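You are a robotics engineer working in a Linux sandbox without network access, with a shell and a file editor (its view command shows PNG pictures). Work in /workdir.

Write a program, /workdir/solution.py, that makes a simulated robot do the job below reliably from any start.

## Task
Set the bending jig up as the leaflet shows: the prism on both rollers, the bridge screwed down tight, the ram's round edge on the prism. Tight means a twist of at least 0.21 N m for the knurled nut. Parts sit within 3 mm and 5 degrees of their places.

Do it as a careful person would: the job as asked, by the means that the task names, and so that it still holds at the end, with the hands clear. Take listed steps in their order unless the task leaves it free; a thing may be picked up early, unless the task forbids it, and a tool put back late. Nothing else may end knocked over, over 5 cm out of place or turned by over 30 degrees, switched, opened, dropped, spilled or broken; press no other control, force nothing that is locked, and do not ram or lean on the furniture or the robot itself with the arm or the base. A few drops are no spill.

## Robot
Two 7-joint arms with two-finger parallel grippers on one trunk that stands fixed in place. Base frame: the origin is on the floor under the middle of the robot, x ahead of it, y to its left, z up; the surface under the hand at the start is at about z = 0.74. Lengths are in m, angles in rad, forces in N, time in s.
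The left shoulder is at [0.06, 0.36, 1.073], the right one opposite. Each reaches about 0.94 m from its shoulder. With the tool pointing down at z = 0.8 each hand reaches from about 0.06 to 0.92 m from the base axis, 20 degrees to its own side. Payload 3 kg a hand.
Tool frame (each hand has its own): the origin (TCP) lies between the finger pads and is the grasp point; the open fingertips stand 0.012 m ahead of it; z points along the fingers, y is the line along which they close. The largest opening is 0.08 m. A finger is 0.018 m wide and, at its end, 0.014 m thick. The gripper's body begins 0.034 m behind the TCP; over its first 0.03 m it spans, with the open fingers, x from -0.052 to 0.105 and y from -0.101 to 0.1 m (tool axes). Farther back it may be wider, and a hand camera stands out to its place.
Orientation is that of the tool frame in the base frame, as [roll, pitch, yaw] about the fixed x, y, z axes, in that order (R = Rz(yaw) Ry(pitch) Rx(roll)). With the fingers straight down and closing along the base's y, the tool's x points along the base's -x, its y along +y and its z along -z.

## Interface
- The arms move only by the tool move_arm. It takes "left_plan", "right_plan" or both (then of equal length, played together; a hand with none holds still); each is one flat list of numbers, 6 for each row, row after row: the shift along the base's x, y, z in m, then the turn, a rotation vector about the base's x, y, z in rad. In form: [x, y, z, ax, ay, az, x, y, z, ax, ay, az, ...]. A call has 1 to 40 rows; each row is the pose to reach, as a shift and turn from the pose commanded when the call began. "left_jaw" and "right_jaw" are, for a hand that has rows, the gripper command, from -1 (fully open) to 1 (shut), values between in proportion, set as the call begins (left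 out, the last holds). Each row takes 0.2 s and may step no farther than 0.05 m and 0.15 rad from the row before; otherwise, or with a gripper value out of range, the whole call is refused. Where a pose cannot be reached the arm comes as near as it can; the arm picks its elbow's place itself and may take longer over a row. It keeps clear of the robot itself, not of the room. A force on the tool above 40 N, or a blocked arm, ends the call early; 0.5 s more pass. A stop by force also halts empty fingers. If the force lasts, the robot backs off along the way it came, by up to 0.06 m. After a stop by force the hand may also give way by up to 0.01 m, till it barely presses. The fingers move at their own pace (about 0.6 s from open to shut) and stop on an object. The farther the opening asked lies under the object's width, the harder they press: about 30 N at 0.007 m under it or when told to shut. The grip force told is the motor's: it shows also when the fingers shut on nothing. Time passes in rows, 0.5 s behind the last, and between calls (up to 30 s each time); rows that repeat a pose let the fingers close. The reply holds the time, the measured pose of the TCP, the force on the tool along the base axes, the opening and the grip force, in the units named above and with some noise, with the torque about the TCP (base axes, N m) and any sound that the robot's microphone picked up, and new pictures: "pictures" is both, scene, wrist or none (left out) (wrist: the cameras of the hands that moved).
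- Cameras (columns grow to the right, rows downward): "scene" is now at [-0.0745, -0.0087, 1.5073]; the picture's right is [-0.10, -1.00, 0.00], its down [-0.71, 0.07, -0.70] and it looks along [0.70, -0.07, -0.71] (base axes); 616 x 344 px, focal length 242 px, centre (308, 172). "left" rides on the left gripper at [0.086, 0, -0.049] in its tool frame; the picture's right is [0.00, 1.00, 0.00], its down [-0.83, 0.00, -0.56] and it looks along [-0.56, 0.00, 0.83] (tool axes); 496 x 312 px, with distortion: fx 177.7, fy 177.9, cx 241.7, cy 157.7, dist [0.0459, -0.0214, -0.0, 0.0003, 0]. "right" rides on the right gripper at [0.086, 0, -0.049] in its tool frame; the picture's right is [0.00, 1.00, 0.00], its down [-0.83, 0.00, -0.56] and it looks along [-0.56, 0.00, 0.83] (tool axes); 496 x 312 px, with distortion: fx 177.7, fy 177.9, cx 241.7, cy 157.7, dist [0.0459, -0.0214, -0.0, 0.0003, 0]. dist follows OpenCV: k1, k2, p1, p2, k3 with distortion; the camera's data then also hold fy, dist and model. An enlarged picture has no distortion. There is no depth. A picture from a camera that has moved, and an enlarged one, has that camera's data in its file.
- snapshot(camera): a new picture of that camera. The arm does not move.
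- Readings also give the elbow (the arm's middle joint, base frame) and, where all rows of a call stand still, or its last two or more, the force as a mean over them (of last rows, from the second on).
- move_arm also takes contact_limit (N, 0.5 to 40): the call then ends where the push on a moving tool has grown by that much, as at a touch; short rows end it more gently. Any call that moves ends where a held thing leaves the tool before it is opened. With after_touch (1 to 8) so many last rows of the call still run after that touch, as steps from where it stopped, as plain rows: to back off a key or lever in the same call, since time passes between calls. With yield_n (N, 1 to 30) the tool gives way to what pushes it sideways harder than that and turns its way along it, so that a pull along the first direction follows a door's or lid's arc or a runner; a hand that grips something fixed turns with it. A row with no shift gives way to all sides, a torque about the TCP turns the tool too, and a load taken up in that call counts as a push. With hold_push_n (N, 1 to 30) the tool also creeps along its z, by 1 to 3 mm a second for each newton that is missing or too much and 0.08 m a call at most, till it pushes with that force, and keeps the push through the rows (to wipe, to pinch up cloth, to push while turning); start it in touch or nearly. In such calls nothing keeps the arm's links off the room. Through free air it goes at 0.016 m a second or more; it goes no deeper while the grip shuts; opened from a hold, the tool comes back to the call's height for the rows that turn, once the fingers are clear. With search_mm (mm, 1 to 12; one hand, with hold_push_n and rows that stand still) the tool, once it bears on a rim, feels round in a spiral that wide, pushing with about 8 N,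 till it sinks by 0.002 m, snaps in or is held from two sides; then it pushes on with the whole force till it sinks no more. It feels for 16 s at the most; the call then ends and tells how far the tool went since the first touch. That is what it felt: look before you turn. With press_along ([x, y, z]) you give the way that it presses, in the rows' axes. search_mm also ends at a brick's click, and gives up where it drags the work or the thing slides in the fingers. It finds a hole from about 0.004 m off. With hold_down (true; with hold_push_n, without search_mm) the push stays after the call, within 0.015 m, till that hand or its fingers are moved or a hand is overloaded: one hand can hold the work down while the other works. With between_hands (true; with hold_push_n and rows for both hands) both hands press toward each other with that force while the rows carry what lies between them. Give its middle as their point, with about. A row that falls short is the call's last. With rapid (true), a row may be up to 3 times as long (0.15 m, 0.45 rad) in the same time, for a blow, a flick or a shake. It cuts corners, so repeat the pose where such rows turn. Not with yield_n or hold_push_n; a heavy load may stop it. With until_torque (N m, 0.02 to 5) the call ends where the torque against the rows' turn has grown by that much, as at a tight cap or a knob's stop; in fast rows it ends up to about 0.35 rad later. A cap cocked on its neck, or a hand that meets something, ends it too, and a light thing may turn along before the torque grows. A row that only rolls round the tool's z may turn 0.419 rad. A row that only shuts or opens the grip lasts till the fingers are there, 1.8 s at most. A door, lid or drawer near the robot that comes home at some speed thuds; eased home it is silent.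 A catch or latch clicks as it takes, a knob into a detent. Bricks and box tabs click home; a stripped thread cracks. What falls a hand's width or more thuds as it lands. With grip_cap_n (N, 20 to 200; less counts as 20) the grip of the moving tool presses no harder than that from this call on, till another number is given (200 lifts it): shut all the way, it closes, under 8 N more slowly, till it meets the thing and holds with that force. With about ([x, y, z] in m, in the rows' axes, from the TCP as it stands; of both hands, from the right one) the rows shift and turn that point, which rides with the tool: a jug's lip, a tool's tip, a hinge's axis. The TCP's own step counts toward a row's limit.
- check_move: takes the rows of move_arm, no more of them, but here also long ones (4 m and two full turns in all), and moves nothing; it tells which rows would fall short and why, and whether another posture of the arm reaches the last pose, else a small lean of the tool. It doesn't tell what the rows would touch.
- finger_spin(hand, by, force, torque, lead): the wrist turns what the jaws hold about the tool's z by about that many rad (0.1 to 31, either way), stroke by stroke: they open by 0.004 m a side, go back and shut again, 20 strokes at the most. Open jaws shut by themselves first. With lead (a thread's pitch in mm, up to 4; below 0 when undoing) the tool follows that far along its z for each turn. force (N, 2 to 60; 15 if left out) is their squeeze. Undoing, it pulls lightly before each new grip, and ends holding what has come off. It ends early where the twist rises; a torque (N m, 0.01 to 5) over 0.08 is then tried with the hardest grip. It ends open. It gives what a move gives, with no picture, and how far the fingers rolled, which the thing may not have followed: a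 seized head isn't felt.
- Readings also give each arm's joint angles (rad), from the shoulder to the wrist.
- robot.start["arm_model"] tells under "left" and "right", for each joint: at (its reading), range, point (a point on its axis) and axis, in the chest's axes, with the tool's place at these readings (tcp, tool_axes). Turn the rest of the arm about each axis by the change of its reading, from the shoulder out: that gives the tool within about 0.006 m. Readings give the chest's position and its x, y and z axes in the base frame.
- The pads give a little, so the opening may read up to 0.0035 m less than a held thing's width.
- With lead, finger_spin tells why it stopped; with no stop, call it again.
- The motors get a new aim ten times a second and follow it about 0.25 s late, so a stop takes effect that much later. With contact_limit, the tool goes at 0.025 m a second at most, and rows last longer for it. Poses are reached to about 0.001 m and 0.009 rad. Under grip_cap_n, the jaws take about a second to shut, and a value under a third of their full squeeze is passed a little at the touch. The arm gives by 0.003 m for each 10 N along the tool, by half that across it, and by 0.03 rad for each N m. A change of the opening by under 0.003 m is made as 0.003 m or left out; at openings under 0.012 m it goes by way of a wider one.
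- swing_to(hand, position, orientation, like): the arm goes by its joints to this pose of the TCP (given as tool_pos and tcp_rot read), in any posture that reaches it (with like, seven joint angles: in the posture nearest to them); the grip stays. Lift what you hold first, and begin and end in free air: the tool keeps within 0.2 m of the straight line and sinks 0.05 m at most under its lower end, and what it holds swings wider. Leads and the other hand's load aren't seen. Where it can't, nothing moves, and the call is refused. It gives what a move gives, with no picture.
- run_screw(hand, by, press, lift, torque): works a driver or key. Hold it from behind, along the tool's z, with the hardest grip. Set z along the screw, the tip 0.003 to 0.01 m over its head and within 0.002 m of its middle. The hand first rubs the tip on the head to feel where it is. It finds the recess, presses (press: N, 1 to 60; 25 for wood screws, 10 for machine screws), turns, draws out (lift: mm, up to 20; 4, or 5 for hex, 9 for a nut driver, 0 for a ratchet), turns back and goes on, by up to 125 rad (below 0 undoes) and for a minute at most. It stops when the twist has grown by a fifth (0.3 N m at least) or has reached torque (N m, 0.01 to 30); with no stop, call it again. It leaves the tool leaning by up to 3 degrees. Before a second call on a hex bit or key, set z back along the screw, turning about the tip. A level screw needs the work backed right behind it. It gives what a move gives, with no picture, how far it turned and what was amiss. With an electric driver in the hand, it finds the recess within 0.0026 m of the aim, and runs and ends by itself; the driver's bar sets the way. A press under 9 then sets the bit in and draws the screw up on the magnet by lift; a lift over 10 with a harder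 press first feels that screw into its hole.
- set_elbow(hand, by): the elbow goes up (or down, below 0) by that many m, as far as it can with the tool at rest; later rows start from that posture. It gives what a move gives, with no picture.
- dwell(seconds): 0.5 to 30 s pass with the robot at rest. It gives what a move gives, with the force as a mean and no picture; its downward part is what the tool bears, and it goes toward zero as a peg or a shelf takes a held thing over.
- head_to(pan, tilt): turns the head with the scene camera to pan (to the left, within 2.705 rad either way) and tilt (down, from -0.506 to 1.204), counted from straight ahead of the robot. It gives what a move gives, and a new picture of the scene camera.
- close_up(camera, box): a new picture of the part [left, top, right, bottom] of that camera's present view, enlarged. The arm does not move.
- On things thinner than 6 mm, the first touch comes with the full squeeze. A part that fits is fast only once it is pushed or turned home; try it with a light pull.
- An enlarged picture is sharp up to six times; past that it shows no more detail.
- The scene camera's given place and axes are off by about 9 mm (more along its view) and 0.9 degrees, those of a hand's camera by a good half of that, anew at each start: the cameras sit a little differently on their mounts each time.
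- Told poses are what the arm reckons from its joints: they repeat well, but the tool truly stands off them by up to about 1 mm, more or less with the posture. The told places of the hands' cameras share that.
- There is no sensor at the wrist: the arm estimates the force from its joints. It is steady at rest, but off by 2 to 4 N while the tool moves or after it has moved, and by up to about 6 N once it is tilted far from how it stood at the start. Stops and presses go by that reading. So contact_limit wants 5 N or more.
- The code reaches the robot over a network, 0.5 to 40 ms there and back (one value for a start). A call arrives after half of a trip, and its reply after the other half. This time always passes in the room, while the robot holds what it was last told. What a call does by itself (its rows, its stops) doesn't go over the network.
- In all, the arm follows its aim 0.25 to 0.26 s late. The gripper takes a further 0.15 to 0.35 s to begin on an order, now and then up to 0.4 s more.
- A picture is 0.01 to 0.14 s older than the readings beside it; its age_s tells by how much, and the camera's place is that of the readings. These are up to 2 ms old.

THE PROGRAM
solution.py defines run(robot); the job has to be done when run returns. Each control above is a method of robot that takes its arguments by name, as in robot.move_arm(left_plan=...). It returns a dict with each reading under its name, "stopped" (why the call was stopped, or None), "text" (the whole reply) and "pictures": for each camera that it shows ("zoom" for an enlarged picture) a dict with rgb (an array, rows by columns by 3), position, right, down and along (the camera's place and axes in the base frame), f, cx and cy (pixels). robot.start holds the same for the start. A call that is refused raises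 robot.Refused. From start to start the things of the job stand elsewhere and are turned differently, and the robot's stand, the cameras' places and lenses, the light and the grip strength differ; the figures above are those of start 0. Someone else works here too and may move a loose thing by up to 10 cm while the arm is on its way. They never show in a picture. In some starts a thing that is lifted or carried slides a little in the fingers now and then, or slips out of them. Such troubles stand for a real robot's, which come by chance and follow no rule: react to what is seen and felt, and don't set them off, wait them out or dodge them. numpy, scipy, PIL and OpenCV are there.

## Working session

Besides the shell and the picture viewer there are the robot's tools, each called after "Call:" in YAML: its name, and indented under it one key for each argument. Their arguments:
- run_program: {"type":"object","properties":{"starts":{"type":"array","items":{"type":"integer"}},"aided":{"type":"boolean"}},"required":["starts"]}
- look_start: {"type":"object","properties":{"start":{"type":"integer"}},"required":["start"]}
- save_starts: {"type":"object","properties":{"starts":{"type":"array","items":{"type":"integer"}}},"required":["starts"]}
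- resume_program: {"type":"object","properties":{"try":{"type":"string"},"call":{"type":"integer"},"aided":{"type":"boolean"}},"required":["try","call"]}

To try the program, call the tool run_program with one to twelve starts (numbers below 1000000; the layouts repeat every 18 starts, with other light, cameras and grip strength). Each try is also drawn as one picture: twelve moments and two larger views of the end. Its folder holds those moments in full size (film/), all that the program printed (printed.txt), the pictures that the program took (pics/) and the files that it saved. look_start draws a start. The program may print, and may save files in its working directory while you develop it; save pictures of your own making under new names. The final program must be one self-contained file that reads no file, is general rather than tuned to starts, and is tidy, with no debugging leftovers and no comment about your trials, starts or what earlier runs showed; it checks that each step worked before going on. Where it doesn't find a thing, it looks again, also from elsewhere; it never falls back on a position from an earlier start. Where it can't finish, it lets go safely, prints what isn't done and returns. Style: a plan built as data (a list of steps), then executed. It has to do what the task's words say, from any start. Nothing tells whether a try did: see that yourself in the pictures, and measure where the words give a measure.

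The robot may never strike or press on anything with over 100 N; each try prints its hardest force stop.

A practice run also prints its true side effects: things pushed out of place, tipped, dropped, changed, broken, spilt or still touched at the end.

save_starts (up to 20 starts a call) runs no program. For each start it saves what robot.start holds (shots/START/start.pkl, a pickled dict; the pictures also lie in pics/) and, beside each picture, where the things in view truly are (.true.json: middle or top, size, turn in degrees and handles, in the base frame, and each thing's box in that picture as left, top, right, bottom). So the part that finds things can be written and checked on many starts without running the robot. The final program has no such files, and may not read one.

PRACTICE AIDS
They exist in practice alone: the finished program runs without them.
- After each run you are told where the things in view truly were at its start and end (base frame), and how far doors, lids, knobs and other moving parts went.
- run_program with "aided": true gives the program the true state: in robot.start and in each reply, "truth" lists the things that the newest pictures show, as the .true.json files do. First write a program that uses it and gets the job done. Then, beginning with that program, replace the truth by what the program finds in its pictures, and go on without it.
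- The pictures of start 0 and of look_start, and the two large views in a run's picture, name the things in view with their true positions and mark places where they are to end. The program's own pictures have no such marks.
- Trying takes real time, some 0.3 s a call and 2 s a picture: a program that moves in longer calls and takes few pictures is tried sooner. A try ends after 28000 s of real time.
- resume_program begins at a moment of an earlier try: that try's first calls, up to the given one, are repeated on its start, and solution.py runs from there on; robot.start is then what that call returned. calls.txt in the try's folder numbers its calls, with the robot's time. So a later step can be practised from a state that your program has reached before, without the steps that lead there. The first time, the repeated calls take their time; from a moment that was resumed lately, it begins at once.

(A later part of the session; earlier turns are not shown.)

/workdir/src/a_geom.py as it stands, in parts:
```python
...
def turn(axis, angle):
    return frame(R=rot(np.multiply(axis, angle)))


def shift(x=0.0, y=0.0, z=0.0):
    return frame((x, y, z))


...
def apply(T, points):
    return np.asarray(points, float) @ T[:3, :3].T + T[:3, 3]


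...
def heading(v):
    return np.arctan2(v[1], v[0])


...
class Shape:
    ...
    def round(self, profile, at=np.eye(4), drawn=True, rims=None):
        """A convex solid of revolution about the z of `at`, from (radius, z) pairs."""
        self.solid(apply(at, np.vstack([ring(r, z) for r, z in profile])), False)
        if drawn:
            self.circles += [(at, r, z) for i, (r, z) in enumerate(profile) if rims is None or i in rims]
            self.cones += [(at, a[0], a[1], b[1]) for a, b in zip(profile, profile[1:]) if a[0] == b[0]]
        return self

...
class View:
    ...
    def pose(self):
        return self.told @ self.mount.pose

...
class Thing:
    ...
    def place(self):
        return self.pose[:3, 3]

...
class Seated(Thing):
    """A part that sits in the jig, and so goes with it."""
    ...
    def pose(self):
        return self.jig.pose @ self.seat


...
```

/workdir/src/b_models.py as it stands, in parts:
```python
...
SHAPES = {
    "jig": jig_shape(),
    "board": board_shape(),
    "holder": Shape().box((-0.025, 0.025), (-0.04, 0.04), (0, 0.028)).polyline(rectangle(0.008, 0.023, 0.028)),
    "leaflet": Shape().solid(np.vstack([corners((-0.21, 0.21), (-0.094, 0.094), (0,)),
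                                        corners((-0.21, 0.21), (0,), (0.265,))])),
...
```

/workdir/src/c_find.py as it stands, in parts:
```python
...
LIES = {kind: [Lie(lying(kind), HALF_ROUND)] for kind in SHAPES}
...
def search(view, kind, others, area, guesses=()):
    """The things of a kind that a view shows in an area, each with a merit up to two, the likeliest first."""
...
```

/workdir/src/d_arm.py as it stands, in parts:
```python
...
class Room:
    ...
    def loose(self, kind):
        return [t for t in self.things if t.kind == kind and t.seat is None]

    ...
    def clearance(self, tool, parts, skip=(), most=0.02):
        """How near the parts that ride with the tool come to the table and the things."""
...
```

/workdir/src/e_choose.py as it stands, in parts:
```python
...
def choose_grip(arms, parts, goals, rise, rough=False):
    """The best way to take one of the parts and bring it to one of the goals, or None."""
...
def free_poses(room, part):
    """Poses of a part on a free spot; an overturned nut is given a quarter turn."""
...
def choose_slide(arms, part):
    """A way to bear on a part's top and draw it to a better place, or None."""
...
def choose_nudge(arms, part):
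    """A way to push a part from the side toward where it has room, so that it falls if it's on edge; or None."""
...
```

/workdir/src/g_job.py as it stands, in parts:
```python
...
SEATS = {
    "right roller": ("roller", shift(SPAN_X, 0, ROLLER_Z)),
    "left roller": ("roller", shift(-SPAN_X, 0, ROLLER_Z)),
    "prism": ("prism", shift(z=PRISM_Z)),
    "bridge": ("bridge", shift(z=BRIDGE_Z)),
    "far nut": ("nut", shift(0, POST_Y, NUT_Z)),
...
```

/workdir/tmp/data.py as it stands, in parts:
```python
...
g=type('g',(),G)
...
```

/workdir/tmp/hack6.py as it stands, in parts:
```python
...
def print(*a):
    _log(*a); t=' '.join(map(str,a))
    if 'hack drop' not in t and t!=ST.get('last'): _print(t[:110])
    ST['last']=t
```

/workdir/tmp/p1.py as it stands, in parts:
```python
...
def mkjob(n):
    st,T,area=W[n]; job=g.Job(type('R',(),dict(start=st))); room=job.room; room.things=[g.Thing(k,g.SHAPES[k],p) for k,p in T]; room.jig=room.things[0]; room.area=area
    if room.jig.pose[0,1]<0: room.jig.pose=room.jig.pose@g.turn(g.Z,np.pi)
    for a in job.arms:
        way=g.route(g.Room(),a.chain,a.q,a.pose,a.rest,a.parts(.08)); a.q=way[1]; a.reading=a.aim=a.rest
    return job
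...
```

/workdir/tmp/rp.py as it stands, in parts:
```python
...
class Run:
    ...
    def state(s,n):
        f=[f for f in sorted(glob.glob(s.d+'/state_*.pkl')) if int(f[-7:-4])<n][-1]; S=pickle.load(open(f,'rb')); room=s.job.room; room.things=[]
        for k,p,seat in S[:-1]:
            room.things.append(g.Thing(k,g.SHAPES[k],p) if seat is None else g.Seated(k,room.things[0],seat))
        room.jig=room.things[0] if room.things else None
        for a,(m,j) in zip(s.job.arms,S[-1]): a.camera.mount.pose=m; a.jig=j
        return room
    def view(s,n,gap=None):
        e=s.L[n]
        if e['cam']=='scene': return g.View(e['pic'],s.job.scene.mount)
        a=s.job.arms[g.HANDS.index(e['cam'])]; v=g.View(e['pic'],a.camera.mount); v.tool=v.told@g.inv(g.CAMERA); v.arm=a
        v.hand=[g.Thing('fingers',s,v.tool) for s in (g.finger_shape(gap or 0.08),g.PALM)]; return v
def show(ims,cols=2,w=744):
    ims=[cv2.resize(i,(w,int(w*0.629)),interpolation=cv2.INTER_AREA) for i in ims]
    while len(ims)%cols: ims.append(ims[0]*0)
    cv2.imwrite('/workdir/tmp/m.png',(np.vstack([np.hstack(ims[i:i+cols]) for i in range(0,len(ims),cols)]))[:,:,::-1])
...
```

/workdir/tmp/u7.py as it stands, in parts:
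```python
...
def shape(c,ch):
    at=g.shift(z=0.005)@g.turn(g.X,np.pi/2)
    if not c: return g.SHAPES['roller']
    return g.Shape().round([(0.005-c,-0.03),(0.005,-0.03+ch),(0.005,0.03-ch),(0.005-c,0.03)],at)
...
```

Call:
run_program:
  starts: [170,171,172,173,174,175,176,177,178,179,185,186]
  aided: true

```text
start 170: the program ran to its end; ended at 604 s after 386 calls; force stops 0; side effects: none; picture: runs/045_start170/film.png
truly, at the start (base frame, m): support roller middle [0.689, 0.294, 0.761], turned -89.0 degrees; support roller middle [0.69, 0.233, 0.761], turned -89.0 degrees; concrete prism middle [0.599, -0.202, 0.76], turned 32.0 degrees; blue bridge middle [0.781, -0.147, 0.749], turned 57.0 degrees; loading ram middle [0.569, -0.064, 0.75], turned 59.0 degrees; knurled nut middle [0.533, 0.306, 0.747], turned 119.0 degrees; knurled nut middle [0.851, 0.27, 0.747], turned -29.0 degrees; wooden holder middle [0.743, -0.25, 0.754], turned -90.0 degrees; parts board middle [0.725, 0.264, 0.75], turned -89.0 degrees; bending jig base middle [0.708, 0.04, 0.81], turned -90.0 degrees
truly, at the end (base frame, m): concrete prism middle [0.709, 0.039, 0.805], turned 90.0 degrees; blue bridge middle [0.708, 0.04, 0.854], turned 90.0 degrees; loading ram middle [0.708, 0.04, 0.863], turned -90.0 degrees; knurled nut middle [0.756, 0.04, 0.87], turned 63.0 degrees; knurled nut middle [0.66, 0.04, 0.87], turned -85.0 degrees
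The jig is set up.

start 171: the program ran to its end; ended at 577 s after 366 calls; force stops 0; side effects: none; picture: runs/045_start171/film.png
truly, at the start (base frame, m): support roller middle [0.7, 0.343, 0.761], turned -90.0 degrees; support roller middle [0.7, 0.282, 0.761], turned -90.0 degrees; concrete prism middle [0.629, -0.151, 0.76], turned 98.0 degrees; blue bridge middle [0.804, -0.114, 0.749], turned -96.0 degrees; loading ram middle [0.529, -0.093, 0.75], turned -45.0 degrees; knurled nut middle [0.587, 0.162, 0.747], turned 35.0 degrees; knurled nut middle [0.609, 0.412, 0.747], turned -28.0 degrees; wooden holder middle [0.743, -0.2, 0.754], turned -90.0 degrees; bending jig base middle [0.708, 0.09, 0.81], turned -90.0 degrees; parts board middle [0.735, 0.312, 0.75], turned -90.0 degrees
truly, at the end (base frame, m): support roller middle [0.708, 0.04, 0.78], turned -90.0 degrees; support roller middle [0.708, 0.14, 0.78], turned -90.0 degrees; concrete prism middle [0.707, 0.09, 0.805], turned 90.0 degrees; blue bridge middle [0.707, 0.09, 0.854], turned -90.0 degrees; loading ram middle [0.708, 0.089, 0.863], turned 90.0 degrees; knurled nut middle [0.66, 0.09, 0.87], turned -12.0 degrees; knurled nut middle [0.756, 0.09, 0.87], turned -70.0 degrees
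The jig is set up.

start 172: the program ran to its end; ended at 622 s after 393 calls; force stops 0; side effects: none; picture: runs/045_start172/film.png
truly, at the start (base frame, m): support roller middle [0.645, 0.287, 0.761], turned -103.0 degrees; support roller middle [0.632, 0.227, 0.761], turned -103.0 degrees; concrete prism middle [0.498, -0.177, 0.76], turned 72.0 degrees; blue bridge middle [0.633, -0.182, 0.749], turned 80.0 degrees; loading ram middle [0.668, -0.413, 0.75], turned 95.0 degrees; knurled nut middle [0.462, 0.264, 0.747], turned -79.0 degrees; knurled nut middle [0.712, 0.119, 0.747], turned -12.0 degrees; wooden holder middle [0.693, -0.3, 0.754], turned -90.0 degrees; parts board middle [0.673, 0.249, 0.75], turned -103.0 degrees; bending jig base middle [0.658, -0.01, 0.81], turned -90.0 degrees
truly, at the end (base frame, m): support roller middle [0.658, -0.06, 0.78], turned -90.0 degrees; support roller middle [0.658, 0.04, 0.78], turned -90.0 degrees; concrete prism middle [0.658, -0.011, 0.805], turned 90.0 degrees; blue bridge middle [0.658, -0.01, 0.854], turned 90.0 degrees; loading ram middle [0.657, -0.009, 0.863], turned 90.0 degrees; knurled nut middle [0.706, -0.01, 0.87], turned -121.0 degrees; knurled nut middle [0.61, -0.01, 0.87], turned 12.0 degrees; wooden holder middle [0.693, -0.3, 0.754], turned -90.0 degrees; parts board middle [0.673, 0.249, 0.75], turned -103.0 degrees
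set a nut on the far post: the nut didn't come up (stopped in row 4 (left hand): the held thing left the tool;
The jig is set up.

start 173: the program ran to its end; ended at 717 s after 425 calls; force stops 0; side effects: none; picture: runs/045_start173/film.png
truly, at the start (base frame, m): support roller middle [0.689, 0.335, 0.761], turned -104.0 degrees; support roller middle [0.674, 0.275, 0.761], turned -104.0 degrees; concrete prism middle [0.792, 0.023, 0.76], turned 111.0 degrees; blue bridge middle [0.716, -0.121, 0.749], turned -76.0 degrees; loading ram middle [0.597, -0.335, 0.75], turned -39.0 degrees; knurled nut middle [0.537, 0.05, 0.747], turned 152.0 degrees; knurled nut middle [0.544, 0.228, 0.747], turned 129.0 degrees; wooden holder middle [0.693, -0.25, 0.754], turned -90.0 degrees; bending jig base middle [0.658, 0.04, 0.81], turned -90.0 degrees; parts board middle [0.715, 0.297, 0.75], turned -104.0 degrees
truly, at the end (base frame, m): support roller middle [0.656, -0.01, 0.78], turned -91.0 degrees; support roller middle [0.657, 0.09, 0.78], turned -91.0 degrees; concrete prism middle [0.657, 0.04, 0.805], turned 89.0 degrees; blue bridge middle [0.656, 0.041, 0.854], turned -91.0 degrees; loading ram middle [0.657, 0.041, 0.863], turned 89.0 degrees; knurled nut middle [0.609, 0.041, 0.87], turned 124.0 degrees; knurled nut middle [0.705, 0.04, 0.87], turned 90.0 degrees
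bring the parts within reach: the prism doesn't show in the left hand
set the bridge on the posts: the bridge didn't come up (stopped in row 8 (right hand): the held thing left the
The jig is set up.

start 174: the program ran to its end; ended at 683 s after 410 calls; force stops 0; side effects: none; picture: runs/045_start174/film.png
truly, at the start (base frame, m): support roller middle [0.581, 0.282, 0.761], turned -100.0 degrees; support roller middle [0.57, 0.222, 0.761], turned -100.0 degrees; concrete prism middle [0.532, -0.251, 0.76], turned 116.0 degrees; blue bridge middle [0.694, -0.14, 0.749], turned -122.0 degrees; loading ram middle [0.93, -0.233, 0.75], turned 86.0 degrees; knurled nut middle [0.67, 0.407, 0.747], turned 116.0 degrees; knurled nut middle [0.666, 0.316, 0.749], turned 47.0 degrees; parts board middle [0.61, 0.246, 0.75], turned -100.0 degrees; bending jig base middle [0.708, 0.04, 0.81], turned -90.0 degrees; leaflet middle [0.955, 0.164, 0.873], turned -74.0 degrees; wooden holder middle [0.743, -0.25, 0.754], turned -90.0 degrees
truly, at the end (base frame, m): support roller middle [0.707, -0.01, 0.78], turned -90.0 degrees; support roller middle [0.708, 0.09, 0.78], turned -91.0 degrees; concrete prism middle [0.706, 0.039, 0.805], turned -91.0 degrees; blue bridge middle [0.707, 0.04, 0.854], turned -91.0 degrees; loading ram middle [0.707, 0.041, 0.863], turned 89.0 degrees; knurled nut middle [0.755, 0.04, 0.87], turned 60.0 degrees; knurled nut middle [0.659, 0.041, 0.87], turned -35.0 degrees; parts board middle [0.609, 0.245, 0.75], turned -100.0 degrees
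The jig is set up.

start 175: the program ran to its end; ended at 650 s after 421 calls; force stops 0; side effects: none; picture: runs/045_start175/film.png
truly, at the start (base frame, m): support roller middle [0.639, 0.202, 0.761], turned -111.0 degrees; support roller middle [0.618, 0.144, 0.761], turned -111.0 degrees; concrete prism middle [0.418, -0.047, 0.76], turned 154.0 degrees; blue bridge middle [0.737, -0.137, 0.749], turned -160.0 degrees; loading ram middle [0.453, -0.319, 0.75], turned -176.0 degrees; knurled nut middle [0.521, 0.054, 0.747], turned 125.0 degrees; knurled nut middle [0.688, 0.019, 0.747], turned -96.0 degrees; bending jig base middle [0.608, -0.11, 0.81], turned -90.0 degrees; wooden holder middle [0.643, -0.4, 0.754], turned -90.0 degrees; parts board middle [0.661, 0.161, 0.75], turned -111.0 degrees; leaflet middle [0.899, -0.098, 0.873], turned -89.0 degrees
truly, at the end (base frame, m): support roller middle [0.608, -0.161, 0.78], turned -90.0 degrees; support roller middle [0.608, -0.061, 0.78], turned -90.0 degrees; concrete prism middle [0.608, -0.11, 0.805], turned -90.0 degrees; blue bridge middle [0.608, -0.11, 0.854], turned -90.0 degrees; loading ram middle [0.608, -0.11, 0.863], turned -91.0 degrees; knurled nut middle [0.56, -0.11, 0.87], turned 86.0 degrees; knurled nut middle [0.656, -0.11, 0.87], turned -106.0 degrees; wooden holder middle [0.643, -0.4, 0.754], turned -90.0 degrees
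The jig is set up.

start 176: the program ran to its end; ended at 568 s after 377 calls; force stops 0; side effects: none; picture: runs/045_start176/film.png
truly, at the start (base frame, m): support roller middle [0.731, 0.316, 0.761], turned -98.0 degrees; support roller middle [0.722, 0.255, 0.761], turned -98.0 degrees; concrete prism middle [0.506, -0.096, 0.76], turned 123.0 degrees; blue bridge middle [0.864, -0.193, 0.749], turned -3.0 degrees; loading ram middle [0.639, -0.319, 0.75], turned -131.0 degrees; knurled nut middle [0.831, 0.114, 0.747], turned 177.0 degrees; knurled nut middle [0.604, 0.397, 0.747], turned -58.0 degrees; parts board middle [0.761, 0.281, 0.75], turned -98.0 degrees; bending jig base middle [0.708, 0.04, 0.81], turned -90.0 degrees; wooden holder middle [0.743, -0.25, 0.754], turned -90.0 degrees
truly, at the end (base frame, m): support roller middle [0.708, -0.01, 0.78], turned -90.0 degrees; support roller middle [0.708, 0.09, 0.78], turned -90.0 degrees; concrete prism middle [0.707, 0.041, 0.805], turned 90.0 degrees; blue bridge middle [0.708, 0.04, 0.854], turned -90.0 degrees; loading ram middle [0.708, 0.04, 0.863], turned 90.0 degrees; knurled nut middle [0.66, 0.04, 0.87], turned 135.0 degrees; knurled nut middle [0.756, 0.04, 0.87], turned -115.0 degrees
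The jig is set up.

start 177: the program ran to its end; ended at 755 s after 354 calls; force stops 0; side effects: none; picture: runs/045_start177/film.png
truly, at the start (base frame, m): support roller middle [0.717, 0.264, 0.761], turned -76.0 degrees; support roller middle [0.732, 0.205, 0.761], turned -76.0 degrees; concrete prism middle [0.543, -0.241, 0.76], turned -88.0 degrees; blue bridge middle [0.572, -0.057, 0.749], turned 17.0 degrees; loading ram middle [0.744, -0.391, 0.75], turned -13.0 degrees; knurled nut middle [0.811, -0.046, 0.747], turned 163.0 degrees; knurled nut middle [0.507, 0.163, 0.747], turned 148.0 degrees; wooden holder middle [0.743, -0.3, 0.754], turned -90.0 degrees; bending jig base middle [0.708, -0.01, 0.81], turned -90.0 degrees; parts board middle [0.759, 0.243, 0.75], turned -76.0 degrees
truly, at the end (base frame, m): support roller middle [0.709, -0.06, 0.78], turned -90.0 degrees; support roller middle [0.709, 0.04, 0.78], turned -90.0 degrees; concrete prism middle [0.708, -0.01, 0.805], turned -90.0 degrees; blue bridge middle [0.708, -0.01, 0.854], turned 90.0 degrees; loading ram middle [0.744, -0.391, 0.75], turned -13.0 degrees; knurled nut middle [0.829, 0.037, 0.747], turned 163.0 degrees; knurled nut middle [0.756, -0.01, 0.87], turned 126.0 degrees
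set a nut on the near post: the nut can't be taken where it lies
set a nut on the near post: the nut can't be taken where it lies
set a nut on the near post: the nut can't be taken where it lies
set a nut on the near post: the nut can't be taken where it lies
set a nut on the near post: the nut can't be taken where it lies
set a nut on the near post: the nut can't be taken where it lies
set a nut on the near post: the nut can't be taken where it lies
set a nut on the near post: the nut can't be taken where it lies
Not done: set a nut on the near post; screw the near nut tight; stand the ram on the prism; take the hands cle

start 178: the program ran to its end; ended at 613 s after 408 calls; force stops 0; side effects: none; picture: runs/045_start178/film.png
truly, at the start (base frame, m): support roller middle [0.603, 0.331, 0.761], turned -111.0 degrees; support roller middle [0.581, 0.274, 0.761], turned -111.0 degrees; concrete prism middle [0.489, 0.086, 0.76], turned -161.0 degrees; blue bridge middle [0.474, -0.129, 0.749], turned -161.0 degrees; loading ram middle [0.683, -0.126, 0.75], turned -103.0 degrees; knurled nut middle [0.886, 0.315, 0.747], turned 1.0 degrees; knurled nut middle [0.672, 0.274, 0.755], turned -7.0 degrees; wooden holder middle [0.743, -0.25, 0.754], turned -90.0 degrees; parts board middle [0.625, 0.29, 0.75], turned -111.0 degrees; bending jig base middle [0.708, 0.04, 0.81], turned -90.0 degrees; leaflet middle [0.935, 0.01, 0.873], turned -99.0 degrees
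truly, at the end (base frame, m): support roller middle [0.707, -0.01, 0.78], turned -90.0 degrees; support roller middle [0.708, 0.09, 0.78], turned -90.0 degrees; concrete prism middle [0.707, 0.04, 0.805], turned 90.0 degrees; blue bridge middle [0.707, 0.04, 0.854], turned -90.0 degrees; loading ram middle [0.707, 0.041, 0.863], turned 90.0 degrees; knurled nut middle [0.66, 0.04, 0.87], turned -40.0 degrees; knurled nut middle [0.756, 0.04, 0.87], turned -92.0 degrees; parts board middle [0.625, 0.292, 0.75], turned -111.0 degrees
lay the left roller in its saddle: the roller didn't come up (stopped in row 5 (left hand): the held thing lef
The jig is set up.

start 179: the program ran to its end; ended at 571 s after 380 calls; force stops 0; side effects: none; picture: runs/045_start179/film.png
truly, at the start (base frame, m): support roller middle [0.577, 0.252, 0.761], turned -91.0 degrees; support roller middle [0.576, 0.191, 0.761], turned -91.0 degrees; concrete prism middle [0.436, 0.056, 0.76], turned 107.0 degrees; blue bridge middle [0.407, -0.238, 0.749], turned 50.0 degrees; loading ram middle [0.509, -0.366, 0.75], turned -119.0 degrees; knurled nut middle [0.695, 0.28, 0.751], turned -84.0 degrees; knurled nut middle [0.433, 0.202, 0.747], turned 128.0 degrees; parts board middle [0.612, 0.221, 0.75], turned -91.0 degrees; wooden holder middle [0.643, -0.3, 0.754], turned -90.0 degrees; bending jig base middle [0.608, -0.01, 0.81], turned -90.0 degrees
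truly, at the end (base frame, m): support roller middle [0.608, -0.061, 0.78], turned -90.0 degrees; support roller middle [0.608, 0.039, 0.78], turned -90.0 degrees; concrete prism middle [0.607, -0.009, 0.805], turned 90.0 degrees; blue bridge middle [0.607, -0.01, 0.854], turned 90.0 degrees; loading ram middle [0.607, -0.01, 0.863], turned 90.0 degrees; knurled nut middle [0.56, -0.01, 0.87], turned -158.0 degrees; knurled nut middle [0.656, -0.01, 0.87], turned 103.0 degrees; wooden holder middle [0.643, -0.3, 0.754], turned -90.0 degrees; parts board middle [0.612, 0.221, 0.75], turned -91.0 degrees
The jig is set up.

start 185: the program ran to its end; ended at 832 s after 508 calls; force stops 0; side effects: none; picture: runs/045_start185/film.png
truly, at the start (base frame, m): support roller middle [0.774, 0.224, 0.761], turned -94.0 degrees; support roller middle [0.769, 0.163, 0.761], turned -94.0 degrees; concrete prism middle [0.623, -0.276, 0.76], turned -85.0 degrees; blue bridge middle [0.878, -0.119, 0.749], turned 8.0 degrees; loading ram middle [0.59, -0.121, 0.75], turned -36.0 degrees; knurled nut middle [0.654, 0.012, 0.747], turned 81.0 degrees; knurled nut middle [0.606, 0.184, 0.747], turned 161.0 degrees; bending jig base middle [0.758, -0.01, 0.81], turned -90.0 degrees; wooden holder middle [0.793, -0.3, 0.754], turned -90.0 degrees; parts board middle [0.807, 0.191, 0.75], turned -94.0 degrees
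truly, at the end (base frame, m): support roller middle [0.757, -0.06, 0.78], turned -90.0 degrees; support roller middle [0.758, 0.04, 0.78], turned -91.0 degrees; concrete prism middle [0.757, -0.011, 0.805], turned -90.0 degrees; blue bridge middle [0.757, -0.009, 0.854], turned -90.0 degrees; loading ram middle [0.757, -0.009, 0.863], turned 90.0 degrees; knurled nut middle [0.71, -0.01, 0.87], turned -2.0 degrees; knurled nut middle [0.806, -0.01, 0.87], turned 124.0 degrees
The jig is set up.

start 186: the program ran to its end; ended at 695 s after 415 calls; force stops 0; side effects: none; picture: runs/045_start186/film.png
truly, at the start (base frame, m): support roller middle [0.725, 0.157, 0.761], turned -87.0 degrees; support roller middle [0.728, 0.095, 0.761], turned -87.0 degrees; concrete prism middle [0.623, -0.101, 0.76], turned -78.0 degrees; blue bridge middle [0.548, -0.275, 0.749], turned -138.0 degrees; loading ram middle [0.812, -0.295, 0.75], turned 126.0 degrees; knurled nut middle [0.845, 0.143, 0.75], turned -76.0 degrees; knurled nut middle [0.632, 0.077, 0.747], turned 93.0 degrees; parts board middle [0.761, 0.128, 0.75], turned -87.0 degrees; wooden holder middle [0.793, -0.4, 0.754], turned -90.0 degrees; bending jig base middle [0.758, -0.11, 0.81], turned -90.0 degrees
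truly, at the end (base frame, m): support roller middle [0.758, -0.06, 0.78], turned -90.0 degrees; support roller middle [0.758, -0.16, 0.78], turned -90.0 degrees; concrete prism middle [0.758, -0.109, 0.805], turned -90.0 degrees; blue bridge middle [0.758, -0.11, 0.854], turned -90.0 degrees; loading ram middle [0.758, -0.109, 0.863], turned 90.0 degrees; knurled nut middle [0.71, -0.11, 0.87], turned -126.0 degrees; knurled nut middle [0.806, -0.11, 0.87], turned 55.0 degrees
lay the right roller in its saddle: the roller can't be put down the way it lies in the hand
lay the left roller in its saddle: the roller didn't come up (stopped in row 5 (left hand): the held thing lef
The jig is set up.
```

```bash
cd /workdir; grep -v "^      " runs/045_start177/trace.txt | cut -c1-200 | awk '/===== bring the parts/{f=1} /===== lay the right/{f=0} /===== set a nut on the far/{f=1} /===== screw the far/{f=0} /===== set a nut on the near/{f=1} f' | head -110
```

```text
  24   46 ===== bring the parts within reach
  24   46 choose_grip left [730.9, 204.7, 769.3] yaw 14 lean 0 > [707.8, -60.9, 788.3] yaw -0 lean 0 op 30  
  24   46 choose_grip left [716.3, 264.2, 769.3] yaw 14 lean 0 > [707.8, -60.9, 788.3] yaw -0 lean 0 op 30  
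  24   46 choose_grip left [730.9, 204.7, 769.3] yaw 14 lean 0 > [707.9, 39.1, 788.3] yaw -0 lean 0 op 30  
  24   46 choose_grip left [716.3, 264.2, 769.3] yaw 14 lean 0 > [707.9, 39.1, 788.3] yaw -0 lean 0 op 30  
  24   46 choose_grip right [543.5, -272.3, 768.0] yaw 92 lean 0 > [707.8, -41.9, 812.5] yaw 90 lean 0 op 60  
  24   46 choose_grip left [575.7, -68.1, 756.0] yaw -73 lean 0 > [719.8, -10.9, 860.3] yaw -0 lean 0 op 52  
  24   46 choose_grip left [506.9, 163.5, 755.0] yaw -30 lean 0 > [755.8, -10.9, 885.5] yaw -30 lean 0 op 48  
  24   46 choose_grip NONE 
  24   46 study > 
  27   72  measure True [0.95] nut [810.4, -46.5, 747.5] yaw -0 tilt 0 err [-0.6, -0.5, 0.5] tilt 0 
  30   82  measure True [0.95, 0.95] nut [810.4, -46.3, 747.5] yaw 0 tilt 0 err [-0.6, -0.3, 0.5] tilt 0 
  30   82 study done (cpu 11)
  30   82 choose_grip left [506.9, 163.5, 755.0] yaw -30 lean 0 > [755.8, -10.9, 885.5] yaw -30 lean 0 op 48  
  30   82 choose_grip NONE 
  30   82 choose_grip right [809.6, -47.2, 758.9] yaw 135 lean 8 > [419.1, -39.1, 758.9] yaw 45 lean 8 op 48 rough 
  33   93  measure True [0.95, 0.94, 0.98] nut [810.4, -46.4, 747.6] yaw 0 tilt 0 err [-0.6, -0.4, 0.6] tilt 0 
  33   93 hover True 
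  36  103  measure False [0.2] nut [810.4, -46.4, 747.6] yaw 0 tilt 0 err [-18.6, -83.4, 0.6] tilt 0 
  37  104 take False gap 48.0 
  37  104 choose_grip left [506.9, 163.5, 755.0] yaw -30 lean 0 > [755.8, -10.9, 885.5] yaw -30 lean 0 op 48  
  37  104 choose_grip NONE 
  37  104 choose_grip right [809.5, -47.2, 759.0] yaw 135 lean 8 > [419.1, -39.1, 758.9] yaw 45 lean 8 op 48 rough 
  40  108  measure True [0.96] nut [828.7, 35.9, 747.5] yaw 0 tilt 0 err [-0.3, -1.1, 0.5] tilt 0 
  40  108 hover False 
  40  108 choose_grip left [506.9, 163.5, 755.0] yaw -30 lean 0 > [755.8, -10.9, 885.5] yaw -30 lean 0 op 48  
  40  108 choose_grip NONE 
  40  108 choose_grip NONE 
  40  108 choose_push NONE 
  40  108 choose_grip left [506.9, 163.5, 755.0] yaw -30 lean 0 > [659.8, -10.8, 885.5] yaw -30 lean 0 op 48  
  40  108 choose_grip NONE 
  40  108 choose_grip NONE 
  40  108 choose_push NONE 
  40  108 choose_grip right [767.0, -397.8, 755.3] yaw 167 lean 1 > [707.8, -14.3, 889.1] yaw -90 lean 85 op 64  
 135  258 ===== set a nut on the far post
 135  258 choose_grip left [506.9, 163.5, 755.0] yaw -30 lean 0 > [756.6, -9.3, 886.1] yaw -30 lean 0 op 48  
 138  262  measure True [0.98] nut [507.6, 164.1, 747.5] yaw 0 tilt 0 err [0.6, 1.1, 0.5] tilt 0 
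 138  262 hover True 
 141  273  measure True [0.98, 1.0] nut [507.4, 164.3, 748.3] yaw 0 tilt 1 err [0.4, 1.3, 1.3] tilt 0 
 145  277  measure_load [0.97] [-1.2, 0.0, 15.6, -46.6, -173.8, 0.2] err [0.7, 0.3, -0.3] tilt 1 
 145  277 take True gap 27.4 
 148  280   measure_load [0.95] [-1.4, 0.1, 15.7, -46.6, -173.8, 0.5] err [0.9, -0.0, 0.4] tilt 0 
 148  280   measure_jig [0.85, 0.82] d [0.2, 0.1, 0.3, -0.0, 0.1, 0.2] err [0.7, 0.5, 0.3] tilt 0 tool [755.7, -8.4, 912.6] yaw -30 lean 0 
 150  282   measure_load [0.96] [-1.6, 0.1, 15.8, 46.6, 173.8, -0.5] err [1.2, -0.1, 0.0] tilt 1 
 150  282   measure_jig [1.0, 0.81] d [0.3, 0.2, 0.5, -0.0, 0.1, 0.1] err [0.8, 0.3, 0.5] tilt 0 tool [755.7, -9.3, 901.4] yaw -30 lean 0 
 151  283  aim [755.4, -8.9, 886.8] yaw -30 lean 0 
   [153 t=286] STOP stopped in row 10 (left hand): the force on the tool changed by as much as was asked; the 
 153  286  move False {'contact_limit': 8.0} rows 10 at [755.8, -9.0, 886.9] yaw -30 lean 0 short 4.7 mm 0.01 F [ 0.6 -1.5  1.6] T [ 0.12  0.07 -0.01] q [ 0.58  1.04 -0.17  0.93  0.17  1.18 -0.1 ] 
 153  286 insert [755.8, -9.0, 886.9] yaw -30 lean 0 F [ 0.6 -1.5  1.6] 
 158  291  measure_jig [0.89, 1.0] d [-0.0, -0.1, 0.4, -0.2, 0.1, -0.1] err [0.7, 0.7, 0.4] tilt 0 tool [756.3, -9.1, 936.4] yaw -30 lean 0 
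 158  291  misfit 0.2 mm 0.9 deg [ 0.1 -0.1  0.1] sup [0.93, 0.99] 
 158  291 inspect True  
 262  460 ===== set a nut on the near post
 262  460 choose_grip NONE 
 262  460 choose_grip NONE 
 262  460 choose_push NONE 
 262  460  choose_push NONE 
 262  460  choose_push NONE 
 262  460  choose_push NONE 
 262  460  choose_push NONE 
 262  460 nudge False 
set a nut on the near post: the nut can't be taken where it lies
 262  460 recover > 
 265  474  check_jig [0.91] jig [707.5, -10.6, 810.0] yaw -90 tilt 0 err [-0.5, -0.6, 0.0] tilt 0 
 268  474  survey 
 268  474 recover done (cpu 11)
 268  474 ===== set a nut on the near post
 268  474 choose_grip NONE 
 268  474 study > 
 271  490  measure True [0.96] nut [828.9, 38.0, 747.5] yaw -0 tilt 0 err [-0.1, 1.0, 0.5] tilt 0 
 274  500  measure True [0.96, 0.9] nut [829.0, 37.8, 747.5] yaw -0 tilt 0 err [-0.0, 0.8, 0.5] tilt 0 
 274  500 study done (cpu 12)
 274  500 choose_grip NONE 
 274  500 choose_grip NONE 
 274  500 choose_push NONE 
 274  500  choose_push NONE 
 274  500  choose_push NONE 
 274  500  choose_push NONE 
 274  500  choose_push NONE 
 274  500 nudge False 
set a nut on the near post: the nut can't be taken where it lies
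 274  500 recover > 
 277  514  check_jig [0.91] jig [707.5, -10.6, 810.0] yaw -90 tilt 0 err [-0.5, -0.6, 0.0] tilt 0 
 280  514  survey 
 280  514 recover done (cpu 11)
 280  514 ===== set a nut on the near post
 280  514 choose_grip NONE 
 280  514 study > 
 283  530  measure True [0.97] nut [829.1, 37.8, 747.5] yaw -1 tilt 0 err [0.1, 0.8, 0.5] tilt 0 
 286  539  measure True [0.97, 0.96] nut [829.2, 37.8, 747.5] yaw -1 tilt 0 err [0.2, 0.8, 0.5] tilt 0 
 286  539 study done (cpu 12)
 286  539 choose_grip NONE 
 286  539 choose_grip NONE 
 286  539 choose_push NONE 
 286  539  choose_push NONE 
 286  539  choose_push NONE 
 286  539  choose_push NONE 
 286  539  choose_push NONE 
 286  539 nudge False 
set a nut on the near post: the nut can't be taken where it lies
 286  539 recover > 
 289  554  check_jig [0.9] jig [707.5, -10.6, 810.0] yaw -90 tilt 0 err [-0.5, -0.6, 0.0] tilt 0 
 292  554  survey 
 292  554 recover done (cpu 10)
 292  554 ===== set a nut on the near post
 292  554 choose_grip NONE 
 292  554 study > 
 295  570  measure True [0.97] nut [829.1, 37.6, 747.5] yaw -1 tilt 0 err [0.1, 0.6, 0.5] tilt 0 
 298  579  measure True [0.98, 0.88] nut [829.2, 37.7, 747.6] yaw -1 tilt 0 err [0.2, 0.7, 0.6] tilt 0 
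 298  579 study done (cpu 12)
```

```bash
cd /workdir && grep -B14 -A8 "doesn't show in the left hand" runs/045_start173/trace.txt | cut -c1-220; echo; grep -B12 -A16 "can't be put down" runs/045_start186/trace.txt | cut -c1-220; grep -c relax runs/045*/trace.txt; grep -h "blocked\|ELBOW" runs/045*/trace.txt
```

```text
  24   49 choose_grip left [688.3, 337.4, 769.3] yaw -14 lean 0 > [657.8, -9.4, 788.3] yaw 0 lean 0 op 30  
  24   49 choose_grip left [673.1, 276.7, 769.3] yaw -14 lean 0 > [657.8, -9.4, 788.3] yaw 0 lean 0 op 30  
  24   49 choose_grip left [688.3, 337.4, 769.3] yaw -14 lean 0 > [657.5, 90.6, 788.3] yaw 0 lean 0 op 30  
  24   49 choose_grip left [673.1, 276.7, 769.3] yaw -14 lean 0 > [657.5, 90.6, 788.3] yaw 0 lean 0 op 30  
  24   49 choose_grip NONE 
  24   49 study > 
  27   73  measure True [0.95] prism [791.7, 22.0, 760.0] yaw 111 tilt 0 err [-0.3, -1.0, 0.0] tilt 0 
  30   76  measure True [0.93, 0.76] prism [791.7, 22.0, 760.1] yaw 111 tilt 0 err [-0.3, -1.0, 0.1] tilt 0 
  30   76 study done 
  30   76 choose_grip NONE 
  30   76 choose_grip left [790.4, 22.3, 768.0] yaw -68 lean 9 > [458.7, -80.3, 767.9] yaw -45 lean 9 op 60 rough 
  33   81  measure True [0.96] prism [791.7, 21.8, 760.0] yaw 111 tilt 0 err [-0.3, -1.2, 0.0] tilt 0 
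  33   81 hover True 
  36   85  measure True [0.76, 0.26] prism [791.5, 22.4, 760.2] yaw 111 tilt 0 err [-0.5, -0.6, 0.2] tilt 0 
bring the parts within reach: the prism doesn't show in the left hand
  40   90 recover > 
  41   93  set_down > 
   [43 t=101] STOP stopped in row 14 (left hand): the force on the tool changed by as much as was asked; the 
  43  101   move False {'contact_limit': 8.0} rows 14 at [458.1, -80.5, 770.9] yaw -45 lean 9 short 8.1 mm 0.00 F [0.  1.4 2. ] T [-0.09  0.24  0.2 ] q [ 0.98  0.63 -0.13  2.07 -0.18  0.38  0.26] 
  46  106  set_down done 
  51  118  relax [-0.349 -0.431 -0.023  2.653 -0.014  0.92  -0.358] wanted [-0.36 -0.43 -0.01  2.65 -0.01  0.92 -0.37] 
  52  118  check_jig [0.85] jig [657.7, 40.6, 810.0] yaw -90 tilt 0 err [-0.3, 0.6, 0.0] tilt 0 
  58  118  survey 

  24   47 choose_grip right [631.1, 75.9, 755.0] yaw 30 lean 0 > [806.2, -110.1, 885.5] yaw 15 lean 0 op 48  
  24   47 choose_grip left [847.6, 142.4, 758.1] yaw -0 lean 11 > [803.1, -108.4, 884.0] yaw -30 lean 45 op 48  
  24   47 choose_grip right [631.1, 75.9, 755.0] yaw 30 lean 0 > [710.2, -110.2, 885.5] yaw 15 lean 0 op 48  
  24   47 choose_grip left [847.6, 142.4, 758.1] yaw -0 lean 11 > [707.1, -108.5, 884.0] yaw -30 lean 45 op 48  
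  24   47 choose_grip right [797.4, -275.8, 758.9] yaw 127 lean 19 > [758.2, -117.0, 892.0] yaw 90 lean 65 op 64  
  24   47 ===== lay the right roller in its saddle
  24   47 choose_grip right [730.5, 93.9, 769.2] yaw 2 lean 10 > [758.3, -160.2, 788.3] yaw 0 lean 0 op 30  
  27   75  measure True [0.94] roller [728.8, 94.9, 760.9] yaw 93 tilt 0 err [0.8, -0.1, -0.1] tilt 90 
  27   75 hover True 
  30   79  measure True [0.96, 0.99] roller [728.5, 94.9, 761.6] yaw 93 tilt 0 err [0.5, -0.1, 0.6] tilt 90 
  34   83  measure_load [0.87] [-18.9, -0.9, -5.7, 89.8, 98.9, 60.5] err [15.3, -5.5, 72.3] tilt 89 
  34   83 take True gap 9.9 
lay the right roller in its saddle: the roller can't be put down the way it lies in the hand
  34   83 recover > 
   [35 t=85] STOP stopped in row 1 (right hand): the held thing left the tool; the commanded pose is now the
  35   85  move False {'contact_limit': 20} rows 6 at [729.3, 93.2, 840.2] yaw 3 lean 10 short 28.9 mm 0.00 F [-0.8  0.7 -3. ] T [ 0.   -0.08 -0.07] q [ 0.43  1.16  0.27  0.88 -0.1   1.04  0.53] 
  35   85  set_down > 
  39   96  check_jig [0.87] jig [758.2, -110.2, 810.0] yaw -90 tilt 0 err [0.2, -0.2, 0.0] tilt 0 
  45   96  survey 
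      board [763.2, 127.3, 750.0] yaw -88 tilt 0 
      holder [789.9, -401.0, 754.0] yaw 89 tilt 0 
      prism [622.6, -100.3, 760.0] yaw 102 tilt 0 err [-0.4, 0.7, 0.0] tilt 0
      bridge [545.6, -273.4, 749.0] yaw 41 tilt 0 err [-2.4, 1.6, 0.0] tilt 0
      ram [810.6, -296.5, 749.7] yaw 126 tilt 84 err [-1.4, -1.5, -0.3] tilt 84
      nut [633.3, 77.8, 747.5] yaw 0 tilt 0 err [1.3, 0.8, 0.5] tilt 0
      nut [847.8, 142.2, 751.1] yaw 0 tilt 34 err [2.8, -0.8, 1.1] tilt 38
      roller [726.5, 157.1, 760.8] yaw 93 tilt 0 err [1.5, 0.1, -0.2] tilt 90
      roller [730.8, 96.7, 760.8] yaw 92 tilt 0 err [1.8, -0.3, -0.2] tilt 90 (cpu 13)
  45   96 recover done (cpu 15)
runs/045_start170/trace.txt:0
runs/045_start171/trace.txt:0
runs/045_start172/trace.txt:2
runs/045_start173/trace.txt:2
runs/045_start174/trace.txt:2
runs/045_start175/trace.txt:1
runs/045_start176/trace.txt:0
runs/045_start177/trace.txt:2
runs/045_start178/trace.txt:0
runs/045_start179/trace.txt:0
runs/045_start185/trace.txt:0
runs/045_start186/trace.txt:1
   [127 t=202] ELBOW right [-0.0411, -0.497, 1.3521] move
   [37 t=96] ELBOW right [0.352, -0.4729, 1.165] move
```

```bash
cd /workdir/tmp && cat > w4.py <<'EOF'
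from rp import *
np.set_printoptions(precision=3,suppress=True,linewidth=200)
r=Run('045_start177'); room=r.state(100)
for t in room.things: print(t.kind,t.middle,round(np.degrees(g.heading(t.pose[:,0]))))
lf=room.loose('leaflet')[0]; print(g.apply(lf.pose,lf.shape.vertices))
show([r.view(n).rgb for n in (39,270,273,264)])
EOF
OMP_NUM_THREADS=1 python3 w4.py
```

```text
jig [ 0.709 -0.009  0.811] -90
leaflet [0.985 0.078 0.873] 85
board [0.759 0.244 0.75 ] -76
holder [ 0.743 -0.301  0.754] 90
prism [ 0.543 -0.241  0.76 ] 92
bridge [ 0.574 -0.057  0.749] 16
ram [ 0.746 -0.393  0.75 ] -13
nut [0.507 0.164 0.747] 0
nut [0.829 0.038 0.748] 0
roller [ 0.709 -0.059  0.781] -90
roller [0.709 0.041 0.781] -90
[[ 1.06  -0.14   0.74 ]
 [ 0.873 -0.123  0.74 ]
 [ 1.096  0.279  0.74 ]
 [ 0.909  0.295  0.74 ]
 [ 0.966 -0.131  1.005]
 [ 1.003  0.287  1.005]]Traceback (most recent call last):
  File "/workdir/tmp/w4.py", line 6, in <module>
    show([r.view(n).rgb for n in (39,270,273,264)])
          ~~~~~~^^^
  File "/workdir/tmp/rp.py", line 15, in view
    e=s.L[n]
      ~~~^^^
KeyError: 264
```

```bash
cd /workdir/tmp && sed -i 's/(39,270,273,264)/(39,270,273,265)/' w4.py && OMP_NUM_THREADS=1 python3 w4.py >/dev/null && echo ok
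```

```text
ok
```

View /workdir/tmp/m.png

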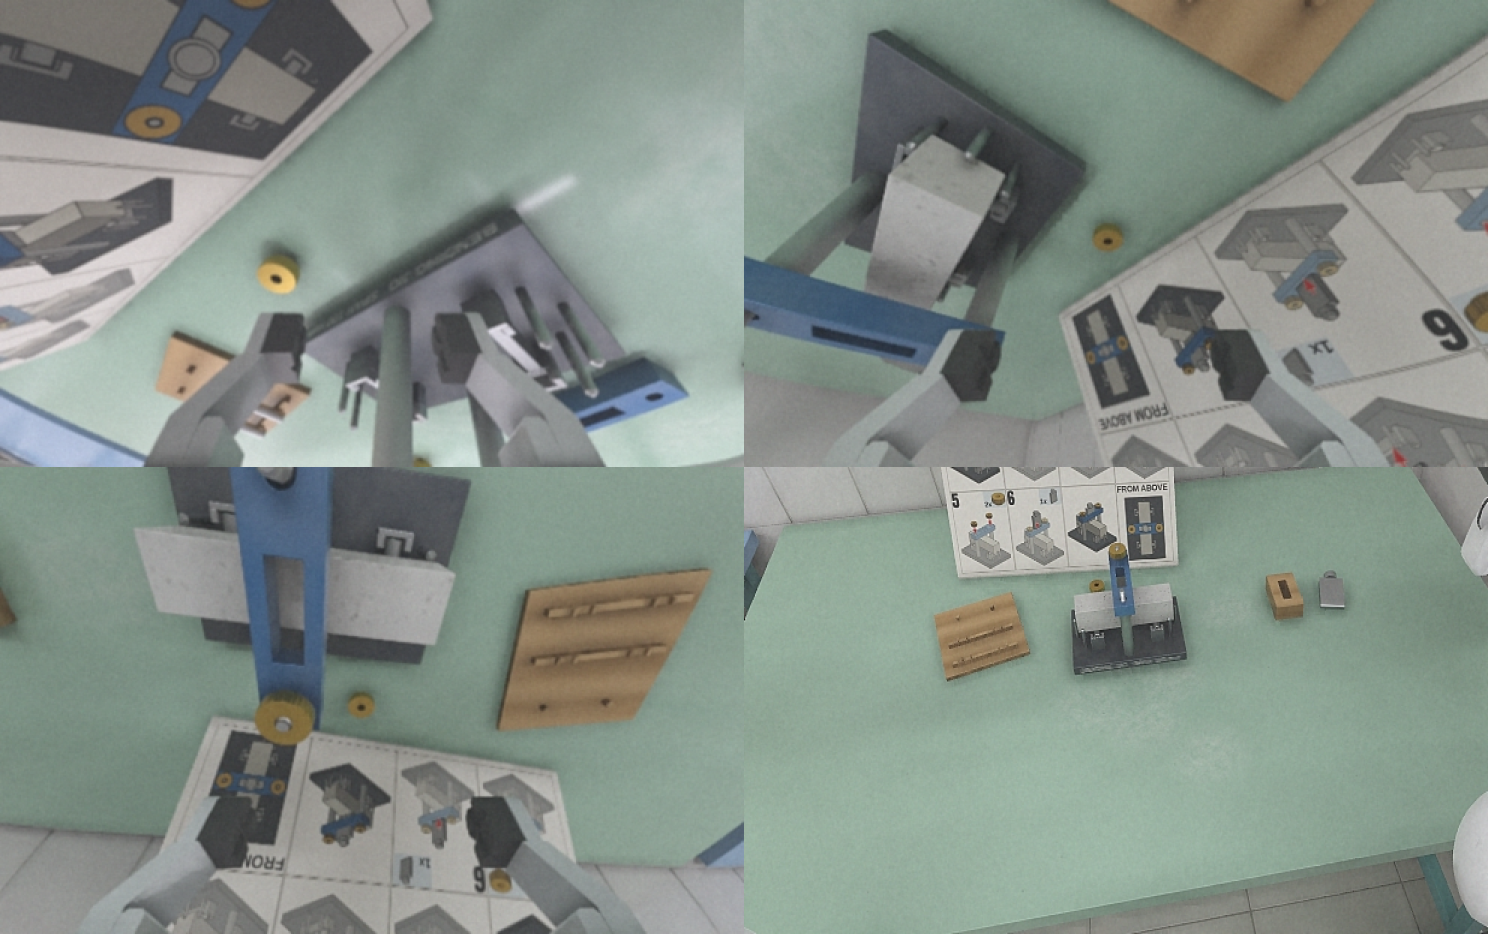

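```bash
cd /workdir/tmp && cat > cov.py <<'EOF'
# cov.py layout kind built : which means gets a part at each grid place
from p1 import *
n=int(sys.argv[1]); kind=sys.argv[2]; built=int(sys.argv[3]); step=float(sys.argv[4]) if len(sys.argv)>4 else 0.03
job=mkjob(n); room,arms=job.room,job.arms
room.things=[t for t in room.things if t.kind in('jig','leaflet','board','holder')]+[g.Seated(k,room.jig,s) for k,s in list(g.SEATS.values())[:built]]
jx,jy=room.jig.place[:2]; lf=room.loose('leaflet')[0]
print('layout',n,'jig %.3f %.3f'%(jx,jy),'leaflet %.3f %.3f'%tuple(lf.place[:2]),kind,'built',built); t0=time.time()
ys=np.arange(0.21,-0.211,-step); rng=np.random.default_rng(0)
for dx in np.arange(0.23,0.07,-step*2/3):
    row=''
    for dy in ys:
        p=g.Thing(kind,g.SHAPES[kind],g.shift(jx+dx,jy+dy,g.LEVEL)@g.turn(g.Z,rng.uniform(0,6.28))@g.LIES[kind][0].pose); p.views=[1]
        if room.clearance(g.shift(z=0.004),[p],(),0.004)<0.003: row+=' #'; continue
        room.things.append(p)
        if g.choose_grip(arms,[p],g.free_poses(room,p),0.05,True): row+=' .'
        elif c:=g.choose_slide(arms,p): row+=' o' if c.opening else ' s'
        elif g.choose_nudge(arms,p): row+=' n'
        else: row+=' X'
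        room.things.remove(p)
    print('%.3f'%(jx+dx),row,flush=True)
print('%.0fs'%(time.time()-t0))
EOF
(OMP_NUM_THREADS=1 timeout 550 python3 cov.py 15 nut 0 > c1.txt & OMP_NUM_THREADS=1 timeout 550 python3 cov.py 5 nut 0 > c2.txt; wait); paste c1.txt c2.txt
cd ..; grep -H "measure False\|hover False" -B1 runs/0{2[0-3],34,44,45}*/trace.txt | grep "measure" | python3 -c "
import sys,re,numpy as np
for l in sys.stdin:
    m=re.search(r'runs/(\S+?)/trace.txt.\s*(\d+).*measure False.*\] (\w+) \[.*err \[([-\d.]+), ([-\d.]+)',l)
    if m and np.hypot(float(m[4]),float(m[5]))>15: print(m[1],m[2],m[3],round(np.hypot(float(m[4]),float(m[5]))),end=' | ')
"
```

```text
layout 15 jig 0.708 -0.010 leaflet 0.985 0.078 nut built 0	layout 5 jig 0.758 -0.010 leaflet 1.048 -0.021 nut built 0
0.938  # # # # # # # # # # # # X X X	0.988  # # # # # # # # # # # # # # #
0.918  # # # # # # # # # # # # X . .	0.968  # # # # # # # # # # # # # # #
0.898  # # # # # # # # # # # # s . .	0.948  # # # # # # # # # # # # # X X
0.878  . . # # # # # # # # # # . . .	0.928  s # # # # X X X X X X X X . .
0.858  # . . . . X X X X # # # . . .	0.908  . . . . X X X X X X s . . . .
0.838  # . . . . X X X X X . . . . .	0.888  # # # # . X X X X X . . . . .
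0.818  # # . . . s X X X s . . . . .	0.868  # # # # . s X X X s s . . . .
0.798  # # . . . . s X . . . . . . .	0.848  # # # # . X X X X s s . . . .
65s	36s
020_start15 190 nut 82 | 021_start5 244 nut 70 | 022_start61 218 nut 90 | 034_start147 74 prism 81 | 034_start154 124 nut 84 | 045_start171 126 nut 80 | 045_start177 36 nut 85 | 
```

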